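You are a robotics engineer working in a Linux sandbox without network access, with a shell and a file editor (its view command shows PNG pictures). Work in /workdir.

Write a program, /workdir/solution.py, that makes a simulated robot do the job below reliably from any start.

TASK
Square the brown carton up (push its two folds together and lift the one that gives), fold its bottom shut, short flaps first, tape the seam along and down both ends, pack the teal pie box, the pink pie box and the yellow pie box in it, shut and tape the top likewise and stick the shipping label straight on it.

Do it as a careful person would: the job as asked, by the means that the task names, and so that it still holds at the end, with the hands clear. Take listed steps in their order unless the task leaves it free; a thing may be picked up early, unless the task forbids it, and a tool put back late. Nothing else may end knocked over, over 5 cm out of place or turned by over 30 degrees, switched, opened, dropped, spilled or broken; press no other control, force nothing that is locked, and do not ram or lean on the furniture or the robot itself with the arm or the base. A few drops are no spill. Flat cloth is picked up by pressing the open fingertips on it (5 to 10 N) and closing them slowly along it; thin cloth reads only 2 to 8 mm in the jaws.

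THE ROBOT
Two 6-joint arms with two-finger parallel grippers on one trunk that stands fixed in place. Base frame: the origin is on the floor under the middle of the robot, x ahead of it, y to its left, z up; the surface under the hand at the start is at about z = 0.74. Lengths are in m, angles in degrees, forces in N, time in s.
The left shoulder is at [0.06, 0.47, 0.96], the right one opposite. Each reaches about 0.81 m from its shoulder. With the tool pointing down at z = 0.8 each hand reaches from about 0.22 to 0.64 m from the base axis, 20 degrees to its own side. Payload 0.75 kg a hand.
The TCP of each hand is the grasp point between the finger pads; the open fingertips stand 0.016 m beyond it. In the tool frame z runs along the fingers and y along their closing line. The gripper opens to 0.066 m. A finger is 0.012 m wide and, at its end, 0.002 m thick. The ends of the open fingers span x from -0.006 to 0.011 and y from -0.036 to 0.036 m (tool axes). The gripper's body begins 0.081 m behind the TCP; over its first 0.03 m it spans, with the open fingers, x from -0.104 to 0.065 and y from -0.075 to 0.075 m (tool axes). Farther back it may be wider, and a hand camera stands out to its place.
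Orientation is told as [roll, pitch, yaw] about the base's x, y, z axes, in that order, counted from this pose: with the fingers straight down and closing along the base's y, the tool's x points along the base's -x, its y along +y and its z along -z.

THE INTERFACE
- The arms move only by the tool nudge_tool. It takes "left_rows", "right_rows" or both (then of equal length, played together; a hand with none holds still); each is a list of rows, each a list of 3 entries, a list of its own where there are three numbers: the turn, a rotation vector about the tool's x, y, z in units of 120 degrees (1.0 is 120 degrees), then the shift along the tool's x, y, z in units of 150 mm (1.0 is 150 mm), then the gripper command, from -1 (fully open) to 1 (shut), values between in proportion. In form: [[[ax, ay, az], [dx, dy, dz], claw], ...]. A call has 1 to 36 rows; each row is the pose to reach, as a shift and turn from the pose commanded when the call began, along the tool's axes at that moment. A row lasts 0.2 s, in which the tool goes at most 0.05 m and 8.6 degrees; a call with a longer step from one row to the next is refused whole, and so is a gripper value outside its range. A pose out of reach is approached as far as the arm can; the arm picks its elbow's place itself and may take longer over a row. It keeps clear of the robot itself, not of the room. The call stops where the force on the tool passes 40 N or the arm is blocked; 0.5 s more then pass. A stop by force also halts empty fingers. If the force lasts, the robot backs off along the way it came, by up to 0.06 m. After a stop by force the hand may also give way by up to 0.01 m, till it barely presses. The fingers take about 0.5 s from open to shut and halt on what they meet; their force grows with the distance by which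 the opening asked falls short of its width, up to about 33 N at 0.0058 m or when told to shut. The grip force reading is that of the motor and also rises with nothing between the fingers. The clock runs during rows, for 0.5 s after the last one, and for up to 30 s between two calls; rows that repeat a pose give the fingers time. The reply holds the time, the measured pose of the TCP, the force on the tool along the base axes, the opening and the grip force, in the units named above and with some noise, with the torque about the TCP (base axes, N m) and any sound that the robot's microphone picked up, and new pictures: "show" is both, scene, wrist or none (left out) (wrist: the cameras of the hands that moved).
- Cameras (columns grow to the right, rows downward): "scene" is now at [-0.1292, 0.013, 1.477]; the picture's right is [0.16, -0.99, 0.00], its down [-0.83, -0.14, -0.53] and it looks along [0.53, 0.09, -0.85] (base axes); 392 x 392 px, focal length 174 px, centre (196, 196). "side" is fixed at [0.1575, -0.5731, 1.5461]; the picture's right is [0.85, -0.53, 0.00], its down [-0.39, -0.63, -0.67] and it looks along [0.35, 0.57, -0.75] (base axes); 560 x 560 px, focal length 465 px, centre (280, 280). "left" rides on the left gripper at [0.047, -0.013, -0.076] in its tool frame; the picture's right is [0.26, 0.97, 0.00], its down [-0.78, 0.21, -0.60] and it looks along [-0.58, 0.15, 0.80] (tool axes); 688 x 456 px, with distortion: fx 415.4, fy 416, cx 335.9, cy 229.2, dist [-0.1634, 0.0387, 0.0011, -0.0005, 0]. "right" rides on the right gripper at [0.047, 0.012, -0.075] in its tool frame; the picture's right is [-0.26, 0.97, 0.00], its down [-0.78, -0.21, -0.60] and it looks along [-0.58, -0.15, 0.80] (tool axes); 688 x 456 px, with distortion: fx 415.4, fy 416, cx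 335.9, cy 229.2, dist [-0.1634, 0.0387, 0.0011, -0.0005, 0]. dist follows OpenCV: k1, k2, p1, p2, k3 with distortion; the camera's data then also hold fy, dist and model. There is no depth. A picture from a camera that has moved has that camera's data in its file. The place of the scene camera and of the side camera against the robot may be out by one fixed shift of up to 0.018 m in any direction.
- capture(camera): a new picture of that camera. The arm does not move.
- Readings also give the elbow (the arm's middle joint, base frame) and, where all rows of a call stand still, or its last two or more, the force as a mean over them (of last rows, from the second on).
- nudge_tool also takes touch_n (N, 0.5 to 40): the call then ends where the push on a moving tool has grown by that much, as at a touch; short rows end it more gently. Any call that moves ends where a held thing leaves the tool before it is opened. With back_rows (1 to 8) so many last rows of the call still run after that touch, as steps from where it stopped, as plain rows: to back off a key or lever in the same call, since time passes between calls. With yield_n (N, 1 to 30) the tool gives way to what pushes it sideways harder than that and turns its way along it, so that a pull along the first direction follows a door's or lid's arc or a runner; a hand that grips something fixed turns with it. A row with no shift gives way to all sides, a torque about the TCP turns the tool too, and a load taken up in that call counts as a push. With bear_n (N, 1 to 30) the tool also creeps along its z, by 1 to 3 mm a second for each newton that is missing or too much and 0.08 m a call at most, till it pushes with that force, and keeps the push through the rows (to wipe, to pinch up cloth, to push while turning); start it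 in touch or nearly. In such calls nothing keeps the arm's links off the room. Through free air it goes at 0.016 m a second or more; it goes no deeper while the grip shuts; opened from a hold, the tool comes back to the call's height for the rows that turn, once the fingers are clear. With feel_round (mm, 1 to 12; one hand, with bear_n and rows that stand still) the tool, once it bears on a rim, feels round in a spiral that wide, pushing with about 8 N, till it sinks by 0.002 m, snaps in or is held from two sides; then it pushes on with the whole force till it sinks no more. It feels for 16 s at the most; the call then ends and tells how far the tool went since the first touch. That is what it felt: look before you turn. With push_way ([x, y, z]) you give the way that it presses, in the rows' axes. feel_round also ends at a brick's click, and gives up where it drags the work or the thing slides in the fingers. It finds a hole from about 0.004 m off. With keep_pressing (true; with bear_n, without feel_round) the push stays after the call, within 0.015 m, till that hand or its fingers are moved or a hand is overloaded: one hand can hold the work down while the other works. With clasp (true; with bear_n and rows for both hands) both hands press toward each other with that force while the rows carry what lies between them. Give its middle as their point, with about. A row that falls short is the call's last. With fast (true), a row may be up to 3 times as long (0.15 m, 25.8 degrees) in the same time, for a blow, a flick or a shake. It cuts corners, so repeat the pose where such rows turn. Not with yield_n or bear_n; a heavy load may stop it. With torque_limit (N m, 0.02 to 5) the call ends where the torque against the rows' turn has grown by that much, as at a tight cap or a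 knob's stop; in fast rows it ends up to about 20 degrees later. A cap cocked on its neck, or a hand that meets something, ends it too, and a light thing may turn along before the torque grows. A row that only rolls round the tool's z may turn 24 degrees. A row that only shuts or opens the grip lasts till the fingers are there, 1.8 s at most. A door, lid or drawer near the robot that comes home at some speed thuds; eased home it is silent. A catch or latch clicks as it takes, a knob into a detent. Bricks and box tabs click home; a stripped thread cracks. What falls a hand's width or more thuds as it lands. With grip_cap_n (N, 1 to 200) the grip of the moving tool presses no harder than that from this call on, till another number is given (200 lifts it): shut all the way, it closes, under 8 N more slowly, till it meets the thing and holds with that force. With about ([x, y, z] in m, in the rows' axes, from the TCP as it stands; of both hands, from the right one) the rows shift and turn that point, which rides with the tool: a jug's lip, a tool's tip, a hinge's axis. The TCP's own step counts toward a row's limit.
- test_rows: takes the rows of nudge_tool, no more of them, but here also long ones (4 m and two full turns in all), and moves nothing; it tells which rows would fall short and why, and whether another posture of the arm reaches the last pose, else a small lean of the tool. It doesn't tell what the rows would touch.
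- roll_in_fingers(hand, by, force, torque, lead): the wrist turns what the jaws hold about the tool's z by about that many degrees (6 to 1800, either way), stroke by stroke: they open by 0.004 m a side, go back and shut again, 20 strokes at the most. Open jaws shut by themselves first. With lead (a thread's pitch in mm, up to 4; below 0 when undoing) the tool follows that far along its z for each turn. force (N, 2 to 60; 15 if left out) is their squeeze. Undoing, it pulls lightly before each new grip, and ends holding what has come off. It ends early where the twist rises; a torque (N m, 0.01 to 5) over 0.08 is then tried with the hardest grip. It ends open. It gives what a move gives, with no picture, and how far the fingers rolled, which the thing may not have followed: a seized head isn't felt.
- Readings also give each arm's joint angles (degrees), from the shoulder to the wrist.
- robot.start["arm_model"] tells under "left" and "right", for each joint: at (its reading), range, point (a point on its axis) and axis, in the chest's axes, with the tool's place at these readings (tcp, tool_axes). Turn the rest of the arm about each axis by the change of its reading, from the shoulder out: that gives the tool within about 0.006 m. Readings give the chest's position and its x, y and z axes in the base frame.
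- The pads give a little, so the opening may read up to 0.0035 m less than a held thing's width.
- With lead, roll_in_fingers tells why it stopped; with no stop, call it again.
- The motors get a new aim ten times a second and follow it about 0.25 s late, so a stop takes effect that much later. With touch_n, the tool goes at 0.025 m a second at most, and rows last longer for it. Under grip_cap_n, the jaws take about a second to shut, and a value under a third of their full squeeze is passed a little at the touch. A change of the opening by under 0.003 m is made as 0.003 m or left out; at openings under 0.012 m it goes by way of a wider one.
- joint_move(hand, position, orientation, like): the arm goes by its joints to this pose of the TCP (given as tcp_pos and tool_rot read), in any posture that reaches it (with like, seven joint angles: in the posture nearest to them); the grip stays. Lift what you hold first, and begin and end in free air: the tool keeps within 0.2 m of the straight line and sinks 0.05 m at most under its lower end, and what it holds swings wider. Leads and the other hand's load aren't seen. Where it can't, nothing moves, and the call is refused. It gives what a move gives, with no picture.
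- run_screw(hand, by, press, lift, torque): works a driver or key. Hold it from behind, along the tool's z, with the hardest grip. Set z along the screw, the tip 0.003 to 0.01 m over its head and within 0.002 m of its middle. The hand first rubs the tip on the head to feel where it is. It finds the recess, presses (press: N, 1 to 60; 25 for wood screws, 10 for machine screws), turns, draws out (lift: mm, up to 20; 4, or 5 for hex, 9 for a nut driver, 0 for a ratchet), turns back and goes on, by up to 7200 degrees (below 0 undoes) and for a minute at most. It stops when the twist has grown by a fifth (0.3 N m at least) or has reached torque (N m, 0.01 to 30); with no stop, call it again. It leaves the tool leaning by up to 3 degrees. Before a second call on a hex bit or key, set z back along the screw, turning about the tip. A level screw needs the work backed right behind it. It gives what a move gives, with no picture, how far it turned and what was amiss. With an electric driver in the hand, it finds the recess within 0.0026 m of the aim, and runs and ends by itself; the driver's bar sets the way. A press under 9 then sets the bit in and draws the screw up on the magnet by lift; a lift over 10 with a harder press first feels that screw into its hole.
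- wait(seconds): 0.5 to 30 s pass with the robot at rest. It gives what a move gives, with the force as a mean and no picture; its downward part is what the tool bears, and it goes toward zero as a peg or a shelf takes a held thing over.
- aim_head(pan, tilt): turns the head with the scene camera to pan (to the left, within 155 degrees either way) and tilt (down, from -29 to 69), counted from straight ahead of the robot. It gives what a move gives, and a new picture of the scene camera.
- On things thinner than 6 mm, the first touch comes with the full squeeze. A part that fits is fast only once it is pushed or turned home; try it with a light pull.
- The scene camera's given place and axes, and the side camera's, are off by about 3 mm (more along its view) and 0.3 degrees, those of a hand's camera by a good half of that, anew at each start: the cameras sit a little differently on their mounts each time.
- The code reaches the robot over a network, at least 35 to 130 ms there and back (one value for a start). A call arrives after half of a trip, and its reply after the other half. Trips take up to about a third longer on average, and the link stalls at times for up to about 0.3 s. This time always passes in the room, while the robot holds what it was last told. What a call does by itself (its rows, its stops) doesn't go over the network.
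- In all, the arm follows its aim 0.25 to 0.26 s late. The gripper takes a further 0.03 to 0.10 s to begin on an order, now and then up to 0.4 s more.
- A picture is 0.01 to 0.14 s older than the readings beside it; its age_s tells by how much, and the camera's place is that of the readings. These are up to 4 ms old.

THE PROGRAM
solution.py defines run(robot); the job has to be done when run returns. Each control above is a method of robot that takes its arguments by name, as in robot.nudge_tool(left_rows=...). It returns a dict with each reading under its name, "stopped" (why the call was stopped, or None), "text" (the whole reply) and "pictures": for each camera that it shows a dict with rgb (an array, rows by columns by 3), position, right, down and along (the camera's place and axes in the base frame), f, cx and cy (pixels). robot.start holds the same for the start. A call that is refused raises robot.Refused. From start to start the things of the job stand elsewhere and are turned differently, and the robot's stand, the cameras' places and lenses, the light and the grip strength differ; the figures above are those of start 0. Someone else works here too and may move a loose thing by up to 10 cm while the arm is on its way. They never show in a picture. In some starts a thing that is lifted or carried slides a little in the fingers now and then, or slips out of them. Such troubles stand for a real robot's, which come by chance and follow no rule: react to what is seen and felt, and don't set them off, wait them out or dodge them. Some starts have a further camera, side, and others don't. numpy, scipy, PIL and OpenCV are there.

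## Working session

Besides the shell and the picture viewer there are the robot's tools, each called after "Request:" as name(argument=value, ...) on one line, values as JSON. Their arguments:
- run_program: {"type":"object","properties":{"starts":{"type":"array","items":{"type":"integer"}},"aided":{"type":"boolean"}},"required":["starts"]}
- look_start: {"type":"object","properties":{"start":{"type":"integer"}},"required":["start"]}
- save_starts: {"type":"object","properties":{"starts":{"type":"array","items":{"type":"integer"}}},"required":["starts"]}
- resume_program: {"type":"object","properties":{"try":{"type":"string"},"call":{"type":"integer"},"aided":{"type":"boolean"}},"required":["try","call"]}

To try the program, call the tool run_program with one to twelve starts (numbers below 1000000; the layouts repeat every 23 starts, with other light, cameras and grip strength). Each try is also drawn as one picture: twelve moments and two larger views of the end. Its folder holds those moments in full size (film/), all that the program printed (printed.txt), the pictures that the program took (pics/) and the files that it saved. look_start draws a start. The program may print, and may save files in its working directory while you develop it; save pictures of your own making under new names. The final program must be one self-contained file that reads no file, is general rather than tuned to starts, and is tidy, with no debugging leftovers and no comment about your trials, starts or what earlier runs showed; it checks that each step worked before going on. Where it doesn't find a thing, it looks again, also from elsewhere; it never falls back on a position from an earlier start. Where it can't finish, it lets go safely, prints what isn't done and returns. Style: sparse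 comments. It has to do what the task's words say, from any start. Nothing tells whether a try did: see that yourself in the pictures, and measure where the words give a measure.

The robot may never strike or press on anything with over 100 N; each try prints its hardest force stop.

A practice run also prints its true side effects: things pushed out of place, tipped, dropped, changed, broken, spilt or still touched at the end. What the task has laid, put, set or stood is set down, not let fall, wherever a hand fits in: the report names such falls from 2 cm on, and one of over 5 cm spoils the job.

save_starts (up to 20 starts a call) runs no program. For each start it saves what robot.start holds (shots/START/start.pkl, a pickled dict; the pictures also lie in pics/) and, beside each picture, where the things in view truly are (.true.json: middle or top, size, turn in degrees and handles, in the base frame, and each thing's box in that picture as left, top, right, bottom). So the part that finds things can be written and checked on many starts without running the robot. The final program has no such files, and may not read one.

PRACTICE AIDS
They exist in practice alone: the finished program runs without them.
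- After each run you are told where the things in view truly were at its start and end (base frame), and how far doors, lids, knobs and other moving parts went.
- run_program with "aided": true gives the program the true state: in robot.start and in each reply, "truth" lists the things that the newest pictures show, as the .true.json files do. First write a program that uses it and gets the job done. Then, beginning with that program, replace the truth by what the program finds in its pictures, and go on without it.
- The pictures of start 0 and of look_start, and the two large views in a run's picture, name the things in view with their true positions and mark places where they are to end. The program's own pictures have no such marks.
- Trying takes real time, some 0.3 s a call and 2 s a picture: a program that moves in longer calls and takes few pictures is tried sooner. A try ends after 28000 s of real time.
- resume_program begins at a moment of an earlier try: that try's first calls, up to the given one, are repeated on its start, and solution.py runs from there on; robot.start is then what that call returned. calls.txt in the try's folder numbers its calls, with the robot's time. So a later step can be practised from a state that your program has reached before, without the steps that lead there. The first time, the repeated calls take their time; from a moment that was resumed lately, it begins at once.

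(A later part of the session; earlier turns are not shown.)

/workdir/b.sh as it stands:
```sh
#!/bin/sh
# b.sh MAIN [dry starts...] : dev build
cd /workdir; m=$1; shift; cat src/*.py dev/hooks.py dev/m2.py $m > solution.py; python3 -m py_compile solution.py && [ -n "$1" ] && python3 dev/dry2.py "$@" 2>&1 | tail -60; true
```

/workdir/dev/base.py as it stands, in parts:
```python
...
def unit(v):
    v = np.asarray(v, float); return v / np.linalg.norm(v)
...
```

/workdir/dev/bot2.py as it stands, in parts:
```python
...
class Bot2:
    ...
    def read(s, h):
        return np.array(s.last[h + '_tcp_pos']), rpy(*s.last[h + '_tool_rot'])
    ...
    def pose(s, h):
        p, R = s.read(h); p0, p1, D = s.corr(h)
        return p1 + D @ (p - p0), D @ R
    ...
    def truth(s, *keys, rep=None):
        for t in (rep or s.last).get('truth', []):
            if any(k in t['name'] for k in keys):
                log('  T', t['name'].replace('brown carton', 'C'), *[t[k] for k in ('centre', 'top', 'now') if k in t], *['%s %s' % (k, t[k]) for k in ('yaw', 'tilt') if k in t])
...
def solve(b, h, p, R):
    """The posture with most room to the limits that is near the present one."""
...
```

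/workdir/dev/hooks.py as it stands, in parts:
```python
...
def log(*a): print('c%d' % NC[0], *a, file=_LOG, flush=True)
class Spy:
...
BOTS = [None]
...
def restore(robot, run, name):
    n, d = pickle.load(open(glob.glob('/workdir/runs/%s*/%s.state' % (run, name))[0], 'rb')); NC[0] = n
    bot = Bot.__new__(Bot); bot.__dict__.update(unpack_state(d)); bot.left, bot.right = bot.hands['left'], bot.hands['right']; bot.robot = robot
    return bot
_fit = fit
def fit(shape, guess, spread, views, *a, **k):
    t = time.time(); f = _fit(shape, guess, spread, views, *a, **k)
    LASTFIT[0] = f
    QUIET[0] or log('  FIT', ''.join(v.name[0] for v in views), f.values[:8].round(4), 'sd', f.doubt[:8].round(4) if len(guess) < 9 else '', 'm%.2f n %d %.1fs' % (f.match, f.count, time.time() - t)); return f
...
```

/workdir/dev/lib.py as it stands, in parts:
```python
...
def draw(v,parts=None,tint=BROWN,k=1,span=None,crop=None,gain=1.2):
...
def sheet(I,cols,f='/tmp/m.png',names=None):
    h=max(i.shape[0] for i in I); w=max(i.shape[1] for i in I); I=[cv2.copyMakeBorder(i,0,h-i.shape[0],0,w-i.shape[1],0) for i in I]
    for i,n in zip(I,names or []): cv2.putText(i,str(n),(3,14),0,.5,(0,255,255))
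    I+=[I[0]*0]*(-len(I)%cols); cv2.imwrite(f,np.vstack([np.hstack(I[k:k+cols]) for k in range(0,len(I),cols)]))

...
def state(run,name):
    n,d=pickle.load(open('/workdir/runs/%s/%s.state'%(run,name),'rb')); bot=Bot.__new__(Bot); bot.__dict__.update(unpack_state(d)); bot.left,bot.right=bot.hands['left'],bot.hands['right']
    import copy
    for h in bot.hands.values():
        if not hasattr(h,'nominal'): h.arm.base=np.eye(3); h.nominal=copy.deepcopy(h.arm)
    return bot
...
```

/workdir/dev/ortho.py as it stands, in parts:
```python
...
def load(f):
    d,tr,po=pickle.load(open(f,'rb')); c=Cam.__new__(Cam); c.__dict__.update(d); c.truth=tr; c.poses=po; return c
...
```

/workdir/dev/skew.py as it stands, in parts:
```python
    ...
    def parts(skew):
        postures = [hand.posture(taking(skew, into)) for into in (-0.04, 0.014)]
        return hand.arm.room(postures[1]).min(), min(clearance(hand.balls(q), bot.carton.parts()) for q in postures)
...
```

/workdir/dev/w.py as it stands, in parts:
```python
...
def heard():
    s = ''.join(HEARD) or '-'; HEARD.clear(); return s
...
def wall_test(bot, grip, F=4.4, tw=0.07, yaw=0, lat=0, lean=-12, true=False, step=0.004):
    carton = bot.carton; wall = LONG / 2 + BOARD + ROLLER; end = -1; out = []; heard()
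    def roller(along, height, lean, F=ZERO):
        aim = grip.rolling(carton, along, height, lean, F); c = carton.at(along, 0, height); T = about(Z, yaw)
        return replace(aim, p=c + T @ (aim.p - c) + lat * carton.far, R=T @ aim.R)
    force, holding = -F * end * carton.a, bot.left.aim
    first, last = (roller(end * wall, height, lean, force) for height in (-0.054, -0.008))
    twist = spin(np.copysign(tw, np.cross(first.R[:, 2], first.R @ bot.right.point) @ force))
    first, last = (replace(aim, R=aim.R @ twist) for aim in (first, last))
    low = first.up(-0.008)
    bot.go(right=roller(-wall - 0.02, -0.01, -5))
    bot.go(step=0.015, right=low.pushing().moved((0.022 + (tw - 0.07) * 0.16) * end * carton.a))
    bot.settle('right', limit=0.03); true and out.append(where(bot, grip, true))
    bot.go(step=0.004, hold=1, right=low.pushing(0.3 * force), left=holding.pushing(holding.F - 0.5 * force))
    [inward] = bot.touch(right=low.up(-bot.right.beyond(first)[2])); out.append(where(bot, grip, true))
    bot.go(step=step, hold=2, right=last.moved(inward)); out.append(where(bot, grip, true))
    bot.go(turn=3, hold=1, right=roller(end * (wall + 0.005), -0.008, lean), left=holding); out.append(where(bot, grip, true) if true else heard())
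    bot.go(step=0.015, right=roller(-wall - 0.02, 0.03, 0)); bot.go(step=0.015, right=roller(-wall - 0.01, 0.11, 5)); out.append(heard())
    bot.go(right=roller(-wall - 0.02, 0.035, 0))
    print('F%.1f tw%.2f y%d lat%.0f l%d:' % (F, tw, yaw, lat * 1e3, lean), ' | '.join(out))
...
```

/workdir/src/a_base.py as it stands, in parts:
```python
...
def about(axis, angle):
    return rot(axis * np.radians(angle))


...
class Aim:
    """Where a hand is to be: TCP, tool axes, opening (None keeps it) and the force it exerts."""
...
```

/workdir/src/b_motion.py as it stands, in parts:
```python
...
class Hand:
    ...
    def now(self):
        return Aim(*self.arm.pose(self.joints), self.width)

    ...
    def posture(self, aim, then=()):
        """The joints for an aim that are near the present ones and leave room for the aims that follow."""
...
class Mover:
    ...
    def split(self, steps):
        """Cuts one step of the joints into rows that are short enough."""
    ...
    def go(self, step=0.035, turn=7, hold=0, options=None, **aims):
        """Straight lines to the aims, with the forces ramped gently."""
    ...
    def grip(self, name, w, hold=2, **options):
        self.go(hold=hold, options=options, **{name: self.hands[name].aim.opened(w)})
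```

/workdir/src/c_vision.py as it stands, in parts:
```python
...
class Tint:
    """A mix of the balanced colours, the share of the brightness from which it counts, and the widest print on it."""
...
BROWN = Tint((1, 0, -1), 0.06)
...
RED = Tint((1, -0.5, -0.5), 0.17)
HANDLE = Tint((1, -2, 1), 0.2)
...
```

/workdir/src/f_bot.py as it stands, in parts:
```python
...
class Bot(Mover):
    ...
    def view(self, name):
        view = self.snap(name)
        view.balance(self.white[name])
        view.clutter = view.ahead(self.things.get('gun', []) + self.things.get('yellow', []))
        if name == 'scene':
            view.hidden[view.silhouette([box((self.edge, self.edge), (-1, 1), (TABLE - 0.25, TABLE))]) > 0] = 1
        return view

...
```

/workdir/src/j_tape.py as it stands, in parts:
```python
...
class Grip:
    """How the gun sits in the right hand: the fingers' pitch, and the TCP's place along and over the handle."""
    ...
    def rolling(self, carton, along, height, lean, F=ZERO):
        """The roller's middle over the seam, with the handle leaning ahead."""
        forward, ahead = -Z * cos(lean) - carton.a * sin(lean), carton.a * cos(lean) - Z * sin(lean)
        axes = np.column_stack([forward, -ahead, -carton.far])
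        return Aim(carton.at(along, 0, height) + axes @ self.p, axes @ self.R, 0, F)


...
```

Request:
resume_program(try="111_start121", call=570, aided=true)

```text
start 121: the program ran to its end; ended at 1111 s after 122 calls; force stops 0; side effects: order carton back top is still touched; order carton front top is still touched; order gun is still touched; picture: runs/113_start121/film.png
truly, at the start (base frame, m): brown carton middle [0.451, -0.12, 0.742], turned -81.0 degrees; pie box middle [0.379, 0.225, 0.762], turned -95.0 degrees; brown carton inside top [0.407, -0.127, 0.818], turned -81.0 degrees; pie box middle [0.459, 0.218, 0.762], turned -95.0 degrees; pie box middle [0.538, 0.211, 0.762], turned -95.0 degrees; shipping label middle [0.663, 0.181, 0.815], turned -102.0 degrees; order tray middle [0.459, 0.218, 0.745], turned 175.0 degrees; brown carton left bottom flap middle [0.363, -0.103, 0.748], turned to 0.0 degrees (shut 90.0, open 0.0); brown carton front bottom flap middle [0.364, -0.134, 0.742], turned to 0.0 degrees (shut 90.0, open 0.0); brown carton left wall middle [0.447, -0.09, 0.748], turned to 2.0 degrees (shut 90.0, open 0.0); brown carton back bottom flap middle [0.387, -0.282, 0.751], turned to 0.0 degrees (shut 90.0, open 0.0); brown carton left top flap middle [0.53, -0.077, 0.748], turned to 0.0 degrees (shut 90.0, open 0.0); label feeder middle [0.689, 0.176, 0.777], turned -102.0 degrees; brown carton back wall middle [0.475, -0.268, 0.751], turned to 178.0 degrees (shut 90.0, open 0.0); brown carton front top flap middle [0.539, -0.106, 0.742], turned to 0.0 degrees (shut 90.0, open 0.0)
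truly, at the end (base frame, m): brown carton middle [0.349, -0.184, 0.792], turned 150.0 degrees; pie box middle [0.449, -0.155, 0.765], turned -123.0 degrees; pie box middle [0.384, -0.116, 0.761], turned -120.0 degrees; shipping label middle [0.663, 0.181, 0.815], turned -102.0 degrees; brown carton right top flap middle [0.325, -0.081, 0.839], turned to 90.0 degrees (shut 90.0, open 0.0); brown carton back top flap middle [0.401, -0.081, 0.843], turned to 90.3 degrees (shut 90.0, open 0.0); brown carton front top flap middle [0.368, -0.151, 0.843], turned to 90.3 degrees (shut 90.0, open 0.0); brown carton right wall middle [0.292, -0.063, 0.792], turned to 87.4 degrees (shut 90.0, open 0.0); red tape gun middle [0.545, -0.231, 1.002], turned -75.0 degrees; brown carton back wall middle [0.42, -0.048, 0.792], turned to 92.6 degrees (shut 90.0, open 0.0); brown carton left top flap middle [0.443, -0.151, 0.839], turned to 90.0 degrees (shut 90.0, open 0.0); brown carton back bottom flap middle [0.401, -0.081, 0.742], turned to 90.0 degrees (shut 90.0, open 0.0); brown carton left bottom flap middle [0.443, -0.151, 0.745], turned to 89.7 degrees (shut 90.0, open 0.0); brown carton left wall middle [0.477, -0.169, 0.792], turned to 87.4 degrees (shut 90.0, open 0.0); order tray middle [0.459, 0.218, 0.745], turned 175.0 degrees; leaflet middle [0.808, -0.157, 0.873], turned -96.0 degrees
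truly, parts that move: brown carton left bottom flap turns from 90 (shut) to 0 (open) degrees: 0 at the start, 0 to 89.7 on the way, 89.7 at the end; brown carton front bottom flap turns from 90 (shut) to 0 (open) degrees: 0 at the start, 0 to 0 on the way, 0 at the end; brown carton left wall turns from 90 (shut) to 0 (open) degrees: 2 at the start, 2 to 87.4 on the way, 87.4 at the end; brown carton back bottom flap turns from 90 (shut) to 0 (open) degrees: 0 at the start, 0 to 90 on the way, 90 at the end; brown carton left top flap turns from 90 (shut) to 0 (open) degrees: 0 at the start, 0 to 106.5 on the way, 90 at the end; brown carton back wall turns from 90 (shut) to 0 (open) degrees: 178 at the start, 92.6 to 178 on the way, 92.6 at the end; brown carton front top flap turns from 90 (shut) to 0 (open) degrees: 0 at the start, -6.2 to 90.3 on the way, 90.3 at the end; brown carton back top flap turns from 90 (shut) to 0 (open) degrees: 0.3 at the start, -0 to 90.3 on the way, 90.3 at the end
(np.float64(54.08053144805036), np.float64(-0.19230086321104153), np.float64(-0.0016503825488534069))
G 624
F4.4 tw0.07 y0 lat0 l-12: - -134,2,-59 y3 w21.7 c-142,51,1 k-236,33,0 | r -98,14,-49 y1 w24.1 c-144,57,1 k-235,27,-1 | sr -92,-1,-2 y-1 w25.5 c-145,59,1 k-235,27,-1 | - -128,3,-3 y0 w21.7 c-138,51,6 k-232,34,2 | s
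F3.6 tw0.07 y0 lat0 l-12: r -100,11,-50 y1 w24.1 | r -99,1,-2 y-0 w24.1 | - | s
F4.4 tw0.07 y4 lat0 l-12: r -92,15,-48 y-4 w25.2 | - -80,2,-2 y-6 w27.0 | - | s
F4.4 tw0.07 y-4 lat0 l-12: - -97,13,-51 y4 w24.4 | - -86,2,-1 y2 w26.1 | - | -
F4.4 tw0.07 y0 lat8 l-12: r -94,22,-47 y1 w24.9 | - -83,10,-0 y-2 w26.4 | - | s
F4.4 tw0.07 y0 lat-8 l-12: - -95,7,-48 y1 w24.9 | - -83,-7,-2 y-2 w26.4 | - | -
```

```bash
cd /workdir && tail -3 runs/113_start121/calls.txt | cut -c1-400; ls runs/113_start121 runs/113_start121/film | head -40; grep -n "grasp_force" src/*.py dev/hooks.py; python3 - <<'E'
import pickle
s=pickle.load(open('/workdir/shots/0/start.pkl','rb')); print(s.keys())
E
```

```text
690 1107.5 s nudge_tool
691 1109.3 s nudge_tool
692 1110.7 s nudge_tool
runs/113_start121:
G.state
calls.txt
film
film.png
log.txt
moves.txt
pics
printed.txt
solution.py
v

runs/113_start121/film:
00_914s.png
01_916s.png
02_916s.png
03_922s.png
04_958s.png
05_958s.png
06_982s.png
07_982s.png
08_1009s.png
09_1062s.png
10_1062s.png
11_1111s.png
dict_keys(['stopped', 'text', 't', 'left_tcp_pos', 'left_tool_rot', 'left_wrist_force', 'left_torque', 'left_width', 'left_grasp_force', 'left_joint angles', 'left_elbow', 'right_tcp_pos', 'right_tool_rot', 'right_wrist_force', 'right_torque', 'right_width', 'right_grasp_force', 'right_joint angles', 'right_elbow', 'chest position', 'chest axes', 'head pan, tilt', 'pictures', 'arm_model'])
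```

```bash
cd /workdir && export OMP_NUM_THREADS=1 && python3 - <<'E'
s=open('dev/w0.py').read()
s=s.replace("bot.go(step=0.015, right=roller(-wall - 0.02, 0.03, 0)); bot.go(step=0.015, right=roller(-wall - 0.01, 0.11, 5)); out.append(heard())","""for z in range(10, 125, 9):
        bot.go(step=0.015, right=roller(-wall - 0.01, z / 1e3, 0))
        if 's' in heard(): out.append('snap %d' % z); break""")
open('dev/w0.py','w').write(s)
E
cat dev/w0.py > dev/w.py; cat >> dev/w.py <<'E'
def run(robot):
    bot = restore(Spy(robot), '113_start121', 'G'); TAG[0] = 'w'; BOTS[0] = bot; grip = bot.g
    print(robot.start['right_grasp_force'], robot.start['right_width'])
    for F in (2.0, 2.4, 2.8, 3.2, 3.6, 3.2, 2.8, 3.9): wall_test(bot, grip, F=F)
E
./b.sh dev/w.py
```

```text
(no output)
```

Request:
resume_program(try="113_start121", call=624, aided=true)

```text
start 121: the program ran to its end; ended at 1166 s after 131 calls; force stops 0; side effects: order carton back top is still touched; order carton front top is still touched; order gun is still touched; picture: runs/114_start121/film.png
truly, at the start (base frame, m): brown carton middle [0.451, -0.12, 0.742], turned -81.0 degrees; pie box middle [0.379, 0.225, 0.762], turned -95.0 degrees; brown carton inside top [0.407, -0.127, 0.818], turned -81.0 degrees; pie box middle [0.459, 0.218, 0.762], turned -95.0 degrees; pie box middle [0.538, 0.211, 0.762], turned -95.0 degrees; shipping label middle [0.663, 0.181, 0.815], turned -102.0 degrees; order tray middle [0.459, 0.218, 0.745], turned 175.0 degrees; brown carton left bottom flap middle [0.363, -0.103, 0.748], turned to 0.0 degrees (shut 90.0, open 0.0); brown carton front bottom flap middle [0.364, -0.134, 0.742], turned to 0.0 degrees (shut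 90.0, open 0.0); brown carton left wall middle [0.447, -0.09, 0.748], turned to 2.0 degrees (shut 90.0, open 0.0); brown carton back bottom flap middle [0.387, -0.282, 0.751], turned to 0.0 degrees (shut 90.0, open 0.0); brown carton left top flap middle [0.53, -0.077, 0.748], turned to 0.0 degrees (shut 90.0, open 0.0); label feeder middle [0.689, 0.176, 0.777], turned -102.0 degrees; brown carton back wall middle [0.475, -0.268, 0.751], turned to 178.0 degrees (shut 90.0, open 0.0); brown carton front top flap middle [0.539, -0.106, 0.742], turned to 0.0 degrees (shut 90.0, open 0.0)
truly, at the end (base frame, m): brown carton middle [0.349, -0.184, 0.792], turned 150.0 degrees; pie box middle [0.449, -0.155, 0.765], turned -123.0 degrees; pie box middle [0.314, -0.078, 0.765], turned -117.0 degrees; pie box middle [0.384, -0.116, 0.761], turned -120.0 degrees; shipping label middle [0.663, 0.181, 0.815], turned -102.0 degrees; brown carton right top flap middle [0.325, -0.081, 0.839], turned to 90.0 degrees (shut 90.0, open 0.0); brown carton back top flap middle [0.401, -0.081, 0.843], turned to 90.3 degrees (shut 90.0, open 0.0); brown carton front top flap middle [0.368, -0.151, 0.843], turned to 90.3 degrees (shut 90.0, open 0.0); brown carton right wall middle [0.291, -0.063, 0.792], turned to 87.4 degrees (shut 90.0, open 0.0); red tape gun middle [0.548, -0.212, 1.003], turned 53.0 degrees; brown carton back wall middle [0.419, -0.048, 0.792], turned to 92.6 degrees (shut 90.0, open 0.0); brown carton left top flap middle [0.443, -0.151, 0.839], turned to 90.0 degrees (shut 90.0, open 0.0); brown carton back bottom flap middle [0.401, -0.081, 0.742], turned to 90.0 degrees (shut 90.0, open 0.0); brown carton left bottom flap middle [0.443, -0.151, 0.745],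 turned to 89.7 degrees (shut 90.0, open 0.0); brown carton left wall middle [0.477, -0.169, 0.792], turned to 87.4 degrees (shut 90.0, open 0.0); order tray middle [0.459, 0.218, 0.745], turned 175.0 degrees
truly, parts that move: brown carton left bottom flap turns from 90 (shut) to 0 (open) degrees: 0 at the start, 0 to 89.7 on the way, 89.7 at the end; brown carton front bottom flap turns from 90 (shut) to 0 (open) degrees: 0 at the start, 0 to 0 on the way, 0 at the end; brown carton left wall turns from 90 (shut) to 0 (open) degrees: 2 at the start, 2 to 87.4 on the way, 87.4 at the end; brown carton back bottom flap turns from 90 (shut) to 0 (open) degrees: 0 at the start, 0 to 90 on the way, 90 at the end; brown carton left top flap turns from 90 (shut) to 0 (open) degrees: 0 at the start, 0 to 106.5 on the way, 90 at the end; brown carton back wall turns from 90 (shut) to 0 (open) degrees: 178 at the start, 92.6 to 178 on the way, 92.6 at the end; brown carton front top flap turns from 90 (shut) to 0 (open) degrees: 0 at the start, -6.2 to 90.3 on the way, 90.3 at the end; brown carton back top flap turns from 90 (shut) to 0 (open) degrees: 0.3 at the start, -0 to 90.3 on the way, 90.3 at the end
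19.9 0.0217
F2.0 tw0.07 y0 lat0 l-12: - -109,7,-51 y2 w22.6 | r -108,4,-0 y1 w22.9 | - | snap 37
F2.4 tw0.07 y0 lat0 l-12: r -103,9,-51 y2 w23.5 | - -103,2,-2 y1 w23.5 | - | snap 37
F2.8 tw0.07 y0 lat0 l-12: r -102,11,-50 y1 w23.8 | srr -101,2,-2 y0 w23.5 | - | snap 91
F3.2 tw0.07 y0 lat0 l-12: r -100,13,-50 y1 w24.1 | rsrr -100,1,-0 y0 w23.8 | - | snap 91
F3.6 tw0.07 y0 lat0 l-12: r -100,11,-51 y1 w24.1 | r -97,-0,-2 y-0 w24.4 | - | snap 46
F3.2 tw0.07 y0 lat0 l-12: r -101,11,-51 y1 w24.1 | rsr -101,0,-1 y-0 w23.8 | - | snap 91
F2.8 tw0.07 y0 lat0 l-12: r -104,9,-51 y1 w23.5 | rsr -102,2,-2 y0 w23.5 | - | snap 91
F3.9 tw0.07 y0 lat0 l-12: r -101,8,-52 y1 w24.1 | rsr -98,-1,-3 y-0 w24.6 | - | snap 91
```

```bash
cd /workdir && export OMP_NUM_THREADS=1
cat dev/w0.py > dev/w.py; cat >> dev/w.py <<'E'
def run(robot):
    bot = restore(Spy(robot), '113_start121', 'G'); TAG[0] = 'w'; BOTS[0] = bot; grip = bot.g; h = bot.right
    for l in (-12, -15, -18, -21, -24):
        a = grip.rolling(bot.carton, -0.125, -0.008, l); print(l, '%.2f' % h.arm.solve(a.p, a.R, h.posture(a))[1], end='; ')
    for F in (2.4, 2.8, 3.2, 3.6, 3.6, 4.0, 4.4, 4.4, 3.2): wall_test(bot, grip, F=F, lean=-17)
E
./b.sh dev/w.py
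```

```text
(no output)
```

Request:
resume_program(try="113_start121", call=624, aided=true)

```text
start 121: the program ran to its end; ended at 1190 s after 146 calls; force stops 0; side effects: order carton back top is still touched; order carton front top is still touched; order gun is still touched; picture: runs/115_start121/film.png
truly, at the start (base frame, m): brown carton middle [0.451, -0.12, 0.742], turned -81.0 degrees; pie box middle [0.379, 0.225, 0.762], turned -95.0 degrees; brown carton inside top [0.407, -0.127, 0.818], turned -81.0 degrees; pie box middle [0.459, 0.218, 0.762], turned -95.0 degrees; pie box middle [0.538, 0.211, 0.762], turned -95.0 degrees; shipping label middle [0.663, 0.181, 0.815], turned -102.0 degrees; order tray middle [0.459, 0.218, 0.745], turned 175.0 degrees; brown carton left bottom flap middle [0.363, -0.103, 0.748], turned to 0.0 degrees (shut 90.0, open 0.0); brown carton front bottom flap middle [0.364, -0.134, 0.742], turned to 0.0 degrees (shut 90.0, open 0.0); brown carton left wall middle [0.447, -0.09, 0.748], turned to 2.0 degrees (shut 90.0, open 0.0); brown carton back bottom flap middle [0.387, -0.282, 0.751], turned to 0.0 degrees (shut 90.0, open 0.0); brown carton left top flap middle [0.53, -0.077, 0.748], turned to 0.0 degrees (shut 90.0, open 0.0); label feeder middle [0.689, 0.176, 0.777], turned -102.0 degrees; brown carton back wall middle [0.475, -0.268, 0.751], turned to 178.0 degrees (shut 90.0, open 0.0); brown carton front top flap middle [0.539, -0.106, 0.742], turned to 0.0 degrees (shut 90.0, open 0.0)
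truly, at the end (base frame, m): brown carton middle [0.349, -0.185, 0.792], turned 150.0 degrees; pie box middle [0.449, -0.155, 0.765], turned -123.0 degrees; pie box middle [0.384, -0.116, 0.761], turned -120.0 degrees; shipping label middle [0.663, 0.181, 0.815], turned -102.0 degrees; brown carton right top flap middle [0.325, -0.081, 0.839], turned to 90.0 degrees (shut 90.0, open 0.0); brown carton back top flap middle [0.401, -0.081, 0.843], turned to 90.3 degrees (shut 90.0, open 0.0); brown carton front top flap middle [0.368, -0.151, 0.843], turned to 90.3 degrees (shut 90.0, open 0.0); brown carton right wall middle [0.292, -0.063, 0.792], turned to 87.4 degrees (shut 90.0, open 0.0); red tape gun middle [0.546, -0.222, 1.001], turned -70.0 degrees; brown carton left bottom flap middle [0.443, -0.152, 0.745], turned to 89.7 degrees (shut 90.0, open 0.0); order tray middle [0.459, 0.218, 0.745], turned 175.0 degrees; leaflet middle [0.808, -0.157, 0.873], turned -96.0 degrees; label feeder middle [0.689, 0.176, 0.777], turned -102.0 degrees
truly, parts that move: brown carton left bottom flap turns from 90 (shut) to 0 (open) degrees: 0 at the start, 0 to 89.7 on the way, 89.7 at the end; brown carton front bottom flap turns from 90 (shut) to 0 (open) degrees: 0 at the start, 0 to 0 on the way, 0 at the end; brown carton left wall turns from 90 (shut) to 0 (open) degrees: 2 at the start, 2 to 2 on the way, 2 at the end; brown carton back bottom flap turns from 90 (shut) to 0 (open) degrees: 0 at the start, 0 to 0 on the way, 0 at the end; brown carton left top flap turns from 90 (shut) to 0 (open) degrees: 0 at the start, 0 to 0 on the way, 0 at the end; brown carton back wall turns from 90 (shut) to 0 (open) degrees: 178 at the start, 178 to 178 on the way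, 178 at the end; brown carton front top flap turns from 90 (shut) to 0 (open) degrees: 0 at the start, 0 to 90.3 on the way, 90.3 at the end; brown carton right top flap turns from 90 (shut) to 0 (open) degrees: 90 at the start, 90 to 90 on the way, 90 at the end
-12 0.71; -15 0.66; -18 0.60; -21 0.54; -24 0.48; F2.4 tw0.07 y0 lat0 l-17: r -104,9,-51 y1 w23.5 | sr -104,-0,-1 y0 w23.2 | - | snap 82
F2.8 tw0.07 y0 lat0 l-17: r -103,11,-50 y1 w23.5 | srr -102,1,1 y-0 w23.5 | - | snap 91
F3.2 tw0.07 y0 lat0 l-17: r -101,11,-49 y1 w23.8 | rsrr -102,-1,-2 y0 w23.8 | - | snap 91
F3.6 tw0.07 y0 lat0 l-17: r -101,12,-49 y1 w24.1 | r -98,0,-2 y-1 w24.6 | - | snap 37
F3.6 tw0.07 y0 lat0 l-17: r -102,12,-49 y1 w24.1 | - -98,1,-3 y-1 w24.6 | - | snap 37
F4.0 tw0.07 y0 lat0 l-17: r -102,12,-51 y1 w24.1 | - -96,-0,-2 y-1 w25.2 | - | snap 37
F4.4 tw0.07 y0 lat0 l-17: r -99,14,-47 y0 w24.6 | - -89,-0,-2 y-2 w26.4 | - | snap 37
F4.4 tw0.07 y0 lat0 l-17: r -97,17,-48 y0 w24.9 | - -83,1,-1 y-2 w27.0 | - | snap 28
F3.2 tw0.07 y0 lat0 l-17: - -104,10,-49 y1 w23.8 | - -99,1,-2 y-1 w24.4 | -
```

```bash
cd /workdir && export OMP_NUM_THREADS=1
cat dev/w0.py > dev/w.py; cat >> dev/w.py <<'E'
def run(robot):
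    bot = restore(Spy(robot), '113_start121', 'G'); TAG[0] = 'w'; BOTS[0] = bot; grip = bot.g; h = bot.right
    for k in (dict(yaw=4), dict(yaw=-4), dict(lat=0.006), dict(lat=-0.006), dict(yaw=8), dict(yaw=12)): wall_test(bot, grip, F=3.7, **k)
    for k in (dict(yaw=4), dict(yaw=-4), dict(yaw=8), dict(yaw=12), dict(yaw=16)): wall_test(bot, grip, F=2.8, **k)
    for F in (1.6, 2.0, 4.4): wall_test(bot, grip, F=F, yaw=7)
E
./b.sh dev/w.py
```

```text
(no output)
```

Request:
resume_program(try="113_start121", call=624, aided=true)

```text
start 121: the program ran to its end; ended at 1306 s after 254 calls; force stops 0; side effects: order carton back top is still touched; order carton front top is still touched; order gun is still touched; picture: runs/116_start121/film.png
truly, at the start (base frame, m): brown carton middle [0.451, -0.12, 0.742], turned -81.0 degrees; pie box middle [0.379, 0.225, 0.762], turned -95.0 degrees; brown carton inside top [0.407, -0.127, 0.818], turned -81.0 degrees; pie box middle [0.459, 0.218, 0.762], turned -95.0 degrees; pie box middle [0.538, 0.211, 0.762], turned -95.0 degrees; shipping label middle [0.663, 0.181, 0.815], turned -102.0 degrees; order tray middle [0.459, 0.218, 0.745], turned 175.0 degrees; brown carton left bottom flap middle [0.363, -0.103, 0.748], turned to 0.0 degrees (shut 90.0, open 0.0); brown carton front bottom flap middle [0.364, -0.134, 0.742], turned to 0.0 degrees (shut 90.0, open 0.0); brown carton left wall middle [0.447, -0.09, 0.748], turned to 2.0 degrees (shut 90.0, open 0.0); brown carton back bottom flap middle [0.387, -0.282, 0.751], turned to 0.0 degrees (shut 90.0, open 0.0); brown carton left top flap middle [0.53, -0.077, 0.748], turned to 0.0 degrees (shut 90.0, open 0.0); label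 feeder middle [0.689, 0.176, 0.777], turned -102.0 degrees; brown carton back wall middle [0.475, -0.268, 0.751], turned to 178.0 degrees (shut 90.0, open 0.0); brown carton front top flap middle [0.539, -0.106, 0.742], turned to 0.0 degrees (shut 90.0, open 0.0)
truly, at the end (base frame, m): brown carton middle [0.349, -0.185, 0.792], turned 150.0 degrees; pie box middle [0.449, -0.155, 0.765], turned -123.0 degrees; pie box middle [0.384, -0.116, 0.761], turned -120.0 degrees; shipping label middle [0.663, 0.181, 0.815], turned -102.0 degrees; brown carton right top flap middle [0.325, -0.081, 0.839], turned to 90.0 degrees (shut 90.0, open 0.0); brown carton back top flap middle [0.401, -0.081, 0.843], turned to 90.3 degrees (shut 90.0, open 0.0); brown carton front top flap middle [0.368, -0.152, 0.843], turned to 90.3 degrees (shut 90.0, open 0.0); brown carton right wall middle [0.291, -0.064, 0.792], turned to 87.4 degrees (shut 90.0, open 0.0); red tape gun middle [0.55, -0.223, 0.997], turned -83.0 degrees; brown carton left bottom flap middle [0.443, -0.152, 0.745], turned to 89.7 degrees (shut 90.0, open 0.0); order tray middle [0.459, 0.218, 0.745], turned 175.0 degrees; leaflet middle [0.808, -0.157, 0.873], turned -96.0 degrees; label feeder middle [0.689, 0.176, 0.777], turned -102.0 degrees
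truly, parts that move: brown carton left bottom flap turns from 90 (shut) to 0 (open) degrees: 0 at the start, 0 to 89.7 on the way, 89.7 at the end; brown carton front bottom flap turns from 90 (shut) to 0 (open) degrees: 0 at the start, 0 to 0 on the way, 0 at the end; brown carton left wall turns from 90 (shut) to 0 (open) degrees: 2 at the start, 2 to 2 on the way, 2 at the end; brown carton back bottom flap turns from 90 (shut) to 0 (open) degrees: 0 at the start, 0 to 0 on the way, 0 at the end; brown carton left top flap turns from 90 (shut) to 0 (open) degrees: 0 at the start, 0 to 0 on the way, 0 at the end; brown carton back wall turns from 90 (shut) to 0 (open) degrees: 178 at the start, 178 to 178 on the way, 178 at the end; brown carton front top flap turns from 90 (shut) to 0 (open) degrees: 0 at the start, 0 to 90.3 on the way, 90.3 at the end; brown carton right top flap turns from 90 (shut) to 0 (open) degrees: 90 at the start, 90 to 90 on the way, 90 at the end
F3.7 tw0.07 y4 lat0 l-12: r -101,11,-50 y-3 w23.5 | srr -99,-1,-3 y-4 w24.1 | - | snap 91
F3.7 tw0.07 y-4 lat0 l-12: r -98,13,-51 y5 w24.4 | r -97,-0,-2 y3 w24.4 | - | snap 37
F3.7 tw0.07 y0 lat6 l-12: r -98,18,-49 y1 w24.4 | rsr -96,6,-1 y-1 w24.6 | - | snap 73
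F3.7 tw0.07 y0 lat-6 l-12: - -100,6,-50 y1 w24.1 | - -95,-6,-2 y-1 w24.9 | -
F3.7 tw0.07 y8 lat0 l-12: r -95,12,-48 y-7 w24.4 | - -88,2,-2 y-9 w25.2 | - | snap 37
F3.7 tw0.07 y12 lat0 l-12: r -92,16,-49 y-12 w24.1 | - -81,3,0 y-13 w25.2 | - | snap 37
F2.8 tw0.07 y4 lat0 l-12: r -103,7,-50 y-3 w23.2 | - -102,0,0 y-4 w23.2 | - | snap 37
F2.8 tw0.07 y-4 lat0 l-12: - -107,7,-53 y5 w23.2 | - -105,3,-2 y4 w23.2 | -
F2.8 tw0.07 y8 lat0 l-12: r -103,11,-50 y-7 w22.9 | - -100,3,-1 y-8 w23.2 | - | snap 28
F2.8 tw0.07 y12 lat0 l-12: - -101,11,-50 y-11 w22.9 | - -96,3,0 y-12 w22.9 | -
F2.8 tw0.07 y16 lat0 l-12: - -99,8,-51 y-15 w22.6 | - -96,1,-3 y-16 w22.9 | -
F1.6 tw0.07 y7 lat0 l-12: - -107,9,-50 y-5 w22.3 | - -106,4,1 y-6 w22.3 | -
F2.0 tw0.07 y7 lat0 l-12: - -106,7,-51 y-5 w22.3 | - -105,4,-0 y-6 w22.3 | -
F4.4 tw0.07 y7 lat0 l-12: - -87,14,-49 y-7 w24.9 | - -72,0,-2 y-9 w27.0 | -
```

```bash
cd /workdir && export OMP_NUM_THREADS=1 && cat >> dev/w0.py <<'E'
def regrip(bot, grip):
    h = bot.right; v = bot.view('right'); v.hidden *= 0; t = bot.robot.seen['red tape gun'][0]; al = bot.align
    k = about(Z, al[1]) @ (t['handles'][0] - al[0]) + al[2]; A = h.now.R @ grip.R.T; o = h.now.p - A @ grip.p
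    along = grip.values[1] - ((A.T @ (k - o))[0] + 0.236 + (A.T @ (t['centre'] - o))[0] + 0.142) / 2
    f = _fit(lambda x: Grip(*x).parts(h.now), (grip.values[0], along, grip.values[2]), (4, 0.001, 0.003), [v], RED, (0.015, 0.008, 0.004, 0.002))
    g = Grip(*f.values); A = h.now.R @ g.R.T; o = h.now.p - A @ g.p
    print('[p%.1f a%.0f o%.0f e%.0f,%.0f]' % (g.values[0], g.values[1] * 1e3, g.values[2] * 1e3, (A.T @ (t['centre'] - o))[2] * 1e3, (A.T @ (k - o))[2] * 1e3), end=' '); g.load(h); return g
E
cat dev/w0.py > dev/w.py; cat >> dev/w.py <<'E'
def run(robot):
    bot = restore(Spy(robot), '113_start121', 'G'); TAG[0] = 'w'; BOTS[0] = bot; grip = bot.g; h = bot.right
    for F, y in ((3, 4), (3, -4), (3, 8), (3, -8), (3, 12), (3.7, 4), (3.7, 0), (3.7, 7), (4.1, 4), (4.1, 7), (2.4, 3), (2, 3)):
        grip = regrip(bot, grip); wall_test(bot, grip, F=F, yaw=y)
E
./b.sh dev/w.py
```

```text
(no output)
```

Request:
resume_program(try="113_start121", call=624, aided=true)

```text
start 121: the program ran to its end; ended at 1256 s after 218 calls; force stops 0; side effects: order carton back top is still touched; order carton front top is still touched; order gun is still touched; picture: runs/117_start121/film.png
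truly, at the start (base frame, m): brown carton middle [0.451, -0.12, 0.742], turned -81.0 degrees; pie box middle [0.379, 0.225, 0.762], turned -95.0 degrees; brown carton inside top [0.407, -0.127, 0.818], turned -81.0 degrees; pie box middle [0.459, 0.218, 0.762], turned -95.0 degrees; pie box middle [0.538, 0.211, 0.762], turned -95.0 degrees; shipping label middle [0.663, 0.181, 0.815], turned -102.0 degrees; order tray middle [0.459, 0.218, 0.745], turned 175.0 degrees; brown carton left bottom flap middle [0.363, -0.103, 0.748], turned to 0.0 degrees (shut 90.0, open 0.0); brown carton front bottom flap middle [0.364, -0.134, 0.742], turned to 0.0 degrees (shut 90.0, open 0.0); brown carton left wall middle [0.447, -0.09, 0.748], turned to 2.0 degrees (shut 90.0, open 0.0); brown carton back bottom flap middle [0.387, -0.282, 0.751], turned to 0.0 degrees (shut 90.0, open 0.0); brown carton left top flap middle [0.53, -0.077, 0.748], turned to 0.0 degrees (shut 90.0, open 0.0); label feeder middle [0.689, 0.176, 0.777], turned -102.0 degrees; brown carton back wall middle [0.475, -0.268, 0.751], turned to 178.0 degrees (shut 90.0, open 0.0); brown carton front top flap middle [0.539, -0.106, 0.742], turned to 0.0 degrees (shut 90.0, open 0.0)
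truly, at the end (base frame, m): brown carton middle [0.349, -0.185, 0.792], turned 150.0 degrees; pie box middle [0.449, -0.155, 0.765], turned -123.0 degrees; pie box middle [0.384, -0.116, 0.761], turned -120.0 degrees; shipping label middle [0.663, 0.181, 0.815], turned -102.0 degrees; brown carton right top flap middle [0.325, -0.081, 0.839], turned to 90.0 degrees (shut 90.0, open 0.0); brown carton back top flap middle [0.401, -0.081, 0.843], turned to 90.3 degrees (shut 90.0, open 0.0); brown carton front top flap middle [0.368, -0.152, 0.843], turned to 90.3 degrees (shut 90.0, open 0.0); brown carton right wall middle [0.291, -0.064, 0.792], turned to 87.4 degrees (shut 90.0, open 0.0); red tape gun middle [0.555, -0.2, 1.024], turned 53.0 degrees; brown carton left bottom flap middle [0.443, -0.152, 0.745], turned to 89.7 degrees (shut 90.0, open 0.0); order tray middle [0.459, 0.218, 0.745], turned 175.0 degrees; leaflet middle [0.808, -0.157, 0.873], turned -96.0 degrees; label feeder middle [0.689, 0.176, 0.777], turned -102.0 degrees
truly, parts that move: brown carton left bottom flap turns from 90 (shut) to 0 (open) degrees: 0 at the start, 0 to 89.7 on the way, 89.7 at the end; brown carton front bottom flap turns from 90 (shut) to 0 (open) degrees: 0 at the start, 0 to 0 on the way, 0 at the end; brown carton left wall turns from 90 (shut) to 0 (open) degrees: 2 at the start, 2 to 2 on the way, 2 at the end; brown carton back bottom flap turns from 90 (shut) to 0 (open) degrees: 0 at the start, 0 to 0 on the way, 0 at the end; brown carton left top flap turns from 90 (shut) to 0 (open) degrees: 0 at the start, 0 to 0 on the way, 0 at the end; brown carton back wall turns from 90 (shut) to 0 (open) degrees: 178 at the start, 178 to 178 on the way, 178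 at the end; brown carton front top flap turns from 90 (shut) to 0 (open) degrees: 0 at the start, 0 to 90.3 on the way, 90.3 at the end; brown carton right top flap turns from 90 (shut) to 0 (open) degrees: 90 at the start, 90 to 90 on the way, 90 at the end
[p55.8 a-193 o-2 e4,-1] F3.0 tw0.07 y4 lat0 l-12: r -102,11,-50 y-2 w23.5 | srr -103,1,-1 y-3 w23.2 | - | snap 91
[p54.5 a-195 o-1 e3,1] F3.0 tw0.07 y-4 lat0 l-12: r -104,9,-52 y5 w23.5 | srr -103,2,-2 y4 w23.5 | - | snap 91
[p56.6 a-198 o-1 e5,-1] F3.0 tw0.07 y8 lat0 l-12: r -102,11,-50 y-6 w23.5 | srr -101,3,3 y-7 w23.5 | - | snap 91
[p58.1 a-199 o-2 e6,-2] F3.0 tw0.07 y-8 lat0 l-12: r -108,7,-53 y9 w23.5 | - -105,1,-2 y8 w23.8 | - | snap 46
[p54.7 a-202 o-1 e4,1] F3.0 tw0.07 y12 lat0 l-12: r -101,11,-50 y-11 w23.5 | srr -99,-0,-1 y-12 w23.8 | - | snap 91
[p56.7 a-205 o0 e9,2] F3.7 tw0.07 y4 lat0 l-12: r -100,12,-49 y-3 w23.5 | - -96,-0,-0 y-4 w24.4 | - | snap 46
[p64.0 a-208 o-1 e15,2] F3.7 tw0.07 y0 lat0 l-12: - -100,12,-51 y1 w24.1 | - -100,-1,-3 y-0 w23.8 | -
[p61.7 a-210 o-3 e9,3] F3.7 tw0.07 y7 lat0 l-12: - -102,1,-52 y-6 w23.2 | - -99,-1,-2 y-7 w23.5 | -
[p61.3 a-212 o-4 e9,3] F4.1 tw0.07 y4 lat0 l-12: r -101,7,-52 y-3 w23.5 | - -93,-0,-2 y-5 w24.9 | - | snap 37
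[p59.5 a-216 o-9 e4,-1] F4.1 tw0.07 y7 lat0 l-12: r -98,3,-51 y-6 w23.8 | - -88,1,-1 y-7 w25.2 | - | snap 37
[p58.5 a-220 o-8 e9,3] F2.4 tw0.07 y3 lat0 l-12: r -100,11,-51 y-2 w23.2 | - -100,2,-0 y-2 w23.2 | - | snap 37
[p51.2 a-222 o-11 e-4,1] F2.0 tw0.07 y3 lat0 l-12: - -102,8,-51 y-1 w23.2 | - -100,3,-0 y-2 w23.2 | -
```

```bash
cd /workdir && export OMP_NUM_THREADS=1; cat > dev/gf.py <<'E'
exec(open('/workdir/dev/lib.py').read())
import re
def cases(*pats):
    for d in sorted(sum([glob.glob('/workdir/runs/%s*'%a) for a in pats],[])):
        run=d.split('/')[-1]
        try: L=open(d+'/log.txt').read(); b=state(run,'calibrate'); al=b.align
        except Exception as e: continue
        for m in re.finditer(r'c(\d+) +FIT rs \[(.*?)\]',L):
            c=int(m[1]); V=load(run,'%04d_'%(c-1))+load(run,'%04d_'%c)
            t=(V[0].truth.get('red tape gun') or V[1].truth.get('red tape gun') or [None])[0]
            if t is None or t['tilt']<70: continue
            V[0].hidden*=0; h=b.right; now=Aim(*h.arm.pose(V[0].reading+h.offset),0.022)
            k=about(Z,al[1])@(t['handles'][0]-al[0])+al[2]; u=t['centre']-k; w=-now.R[:,1]; u=unit(u-w*(u@w)); ro=t['centre']+u*0.142-w*0.051; ro[2]=t['foot_top_z'][0]+0.012
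            tt=re.findall(r"touch \{.r.: (\S+)\}",L[m.end():])[:2]
            yield run,V,now,ro,float(tt[1]) if len(tt)>1 else np.nan,[float(x) for x in m[2].split()]
def err(vals,now,ro):
    g=Grip(*vals); A=now.R@g.R.T; return (A.T@(ro-(now.p-A@g.p))*1e3)[[0,2]]
E
cat > /tmp/a.py <<'E'
exec(open('/workdir/dev/gf.py').read())
RE=(0.03, 0.015, 0.008, 0.004, 0.002); E={}; I=[]; N=[]
for run,V,now,ro,tt,old in cases('085','088','091','100','111'):
    P=lambda x: Grip(*x).parts(now); G=(55,-0.193,-0.002); R={}
    R['old']=fit(P,Grip().values,(8,.008,.006),V,RED,RE)
    R['tight']=fit(P,G,(8,.002,.006),V,RED,RE)
    R['handle']=fit(lambda x:P(x)[1:],G,(8,.008,.006),V[:1],HANDLE,RE)
    R['both']=fit(lambda x:P(x)[1:],R['tight'].values,(.3,.01,.0005),V[:1],HANDLE,RE[1:])
    for k,f in R.items(): E.setdefault(k,[]).append(np.r_[err(f.values,now,ro),f.match,f.values*[1,1e3,1e3]])
    E.setdefault('fixed',[]).append(np.r_[err(G,now,ro),0,0,0,0])
    if run in('111_start121','111_start107') and len(I)<8: I+=[draw(V[0],P(R['old'].values),RED),draw(V[1],P(R['old'].values),RED,k=5,crop=(now.p-0.05*Z,(600,456)))]; N+=[run,'']
for k,e in E.items(): e=np.array(e); print(k,len(e),'mean',e.mean(0).round(1),'sd',e.std(0).round(1),'min',e.min(0).round(1)[:3],'max',e.max(0).round(1)[:3])
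sheet(I[2:6],2,names=N[2:6])
E
python3 /tmp/a.py
```

```text
old 60 mean [   3.7    1.6    0.5   53.7 -189.2   -2.4] sd [4.8 3.4 0.1 1.  4.8 1.3] min [-2.  -4.8  0.3] max [18.  10.4  0.7]
tight 60 mean [   1.5    1.5    0.5   53.7 -191.4   -2.4] sd [2.3 3.7 0.1 1.  2.2 1.2] min [-1.9 -7.4  0.4] max [ 8.9 10.2  0.7]
handle 60 mean [  -1.1   -4.1    0.6   52.1 -193.9   -2.7] sd [1.  6.6 0.1 2.1 2.1 1.4] min [ -3.1 -22.    0.5] max [1.1 8.  0.8]
both 60 mean [  -1.2    1.3    0.6   53.7 -194.1   -2.5] sd [0.8 3.6 0.1 1.  2.  1.2] min [-3.1 -6.6  0.4] max [0.6 9.9 0.8]
fixed 60 mean [-0.2  6.3  0.   0.   0.   0. ] sd [2.1 3.4 0.  0.  0.  0. ] min [-4.  -5.9  0. ] max [ 5.8 13.4  0. ]
```

View /tmp/m.png

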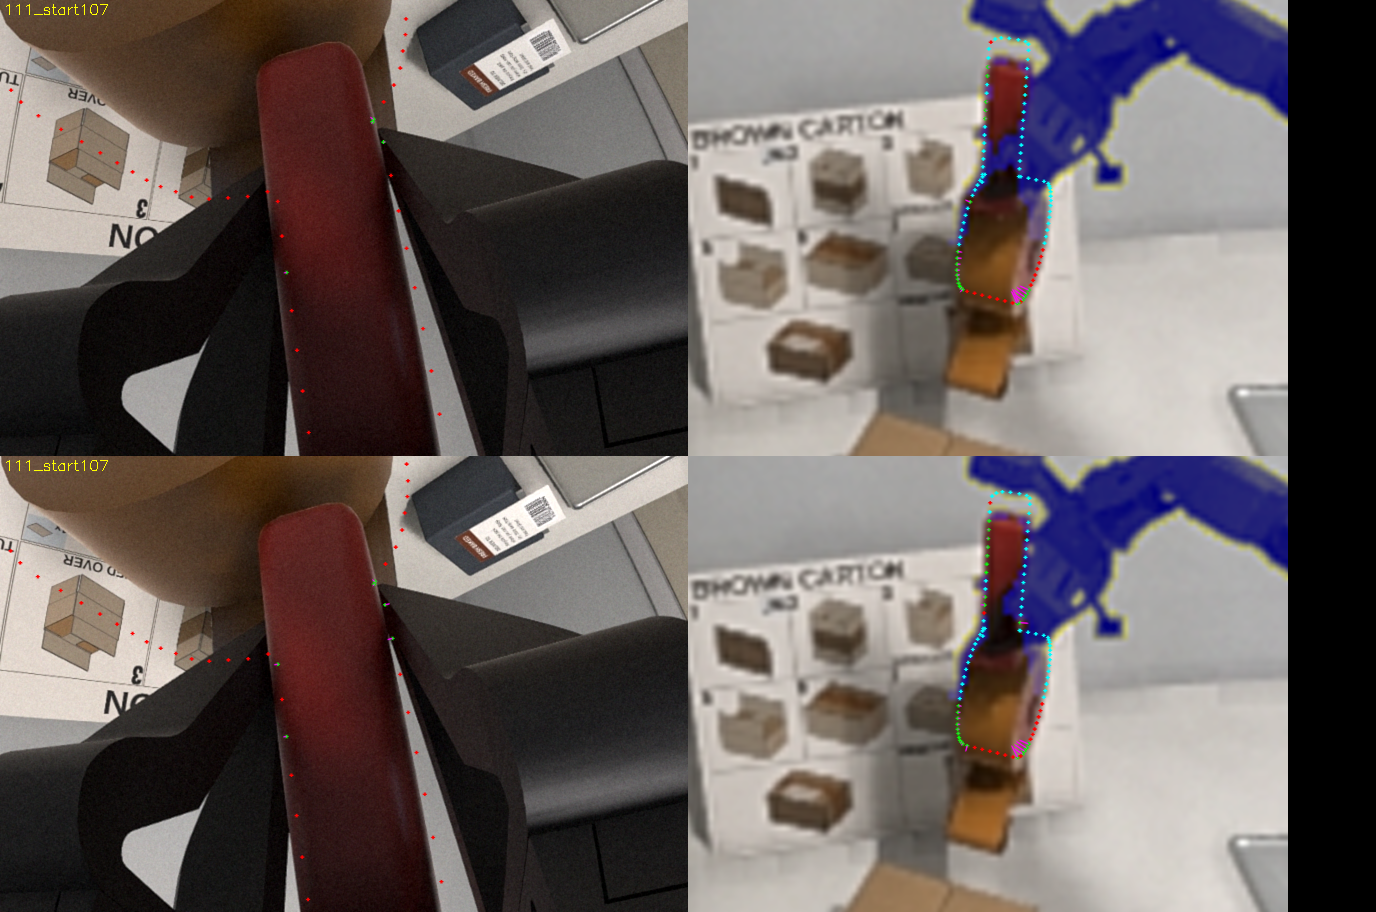

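```bash
cd /workdir && export OMP_NUM_THREADS=1 && cat > /tmp/a.py <<'E'
exec(open('/workdir/dev/gf.py').read())
import copy
RE=(0.03, 0.015, 0.008, 0.004, 0.002); E={}; I=[]; N=[]; W=[]
for run,V,now,ro,tt,old in cases('085','088','091','100','111'):
    P=lambda x: Grip(*x).parts(now); H=lambda x:P(x)[1:]; G=(53.3,-0.193,-0.002); R={}; S=copy.copy(V[1]); S.hidden=S.hidden*0
    R['handle']=fit(H,G,(8,.008,.006),V[:1],HANDLE,RE)
    R['fine']=fit(H,G,(8,.008,.006),V[:1],HANDLE,RE+(0.001,),0.0002)
    R['handle2']=fit(H,G,(8,.008,.006),V,HANDLE,RE)
    R['handle2o']=fit(H,G,(8,.008,.006),[V[0],S],HANDLE,RE)
    R['thenred']=fit(P,R['handle'].values,(3,.0005,.002),V,RED,RE[1:])
    R['thenbrown']=fit(P,R['handle'].values,(3,.0005,.002),V,BROWN,RE[2:])
    R['thenbrownr']=fit(P,R['handle'].values,(3,.0005,.002),V[:1],BROWN,RE[2:])
    R['brown']=fit(P,G,(8,.008,.006),V,BROWN,RE)
    R['brown12']=fit(P,G,(8,.008,.006),V,Tint((1,0,-1),0.12),RE)
    for k,f in R.items(): E.setdefault(k,[]).append(np.r_[err(f.values,now,ro),f.match,f.values*[1,1e3,1e3]])
    E.setdefault('fixed',[]).append(np.r_[err(G,now,ro),0,0,0,0]); W.append((abs(E['handle'][-1][1]),run,draw(V[0],H(R['handle'].values),HANDLE,gain=2),draw(V[0],P(R['brown'].values),BROWN,gain=2)))
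for k,e in E.items(): e=np.array(e); print(k,len(e),'mean',e.mean(0).round(1),'sd',e.std(0).round(1),'min',e.min(0).round(2)[:3],'max',e.max(0).round(1)[:3])
W.sort(key=lambda w:-w[0]); sheet([x for w in W[:2] for x in w[2:]],2,names=[W[0][1],'',W[1][1]])
E
python3 /tmp/a.py
```

```text
handle 60 mean [  -1.1   -4.2    0.6   52.1 -193.8   -2.7] sd [1.  8.6 0.1 2.8 2.2 1.8] min [ -3.19 -23.07   0.47] max [ 1.  30.3  0.8]
fine 60 mean [  -0.2   -5.     0.5   52.2 -192.9   -3.8] sd [1.2 9.6 0.2 3.2 2.1 2. ] min [ -2.28 -23.57   0.  ] max [ 2.6 21.8  0.7]
handle2 60 mean [  -0.9   -0.8    0.7   53.2 -193.8   -2.9] sd [1.  3.4 0.1 1.  1.9 1.4] min [-3.5  -8.78  0.62] max [1.2 5.1 0.9]
handle2o 60 mean [  -1.1   -0.9    0.7   53.1 -194.    -2.9] sd [0.9 3.5 0.  1.  1.8 1.3] min [-3.63 -9.32  0.62] max [0.8 5.3 0.8]
thenred 60 mean [  -0.7    1.2    0.5   53.6 -193.6   -2.5] sd [1.1 3.5 0.1 1.  2.2 1.2] min [-2.64 -7.17  0.36] max [4.3 8.9 0.7]
thenbrown 60 mean [  -0.7    0.     0.7   53.8 -193.6   -4.2] sd [1.  2.6 0.  0.8 2.1 1.2] min [-2.79 -4.47  0.51] max [3.7 7.6 0.8]
thenbrownr 60 mean [  -0.8    1.     0.6   54.2 -193.6   -4.6] sd [0.9 5.  0.1 1.7 2.2 1.4] min [-2.96 -4.46  0.  ] max [ 1.1 30.3  0.7]
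brown 60 mean [   0.3    0.7    0.7   54.  -192.6   -4.2] sd [1.6 2.8 0.  0.8 2.3 1.3] min [-1.76 -4.4   0.54] max [9.8 8.1 0.8]
brown12 60 mean [   0.5    3.6    0.6   54.4 -192.3   -2.8] sd [1.9 3.5 0.1 0.9 2.6 1.2] min [-3.03 -2.42  0.44] max [ 9.7 13.4  0.7]
fixed 60 mean [-0.1  0.5  0.   0.   0.   0. ] sd [2.1 3.4 0.  0.  0.  0. ] min [ -3.95 -11.65   0.  ] max [5.9 7.6 0. ]
```

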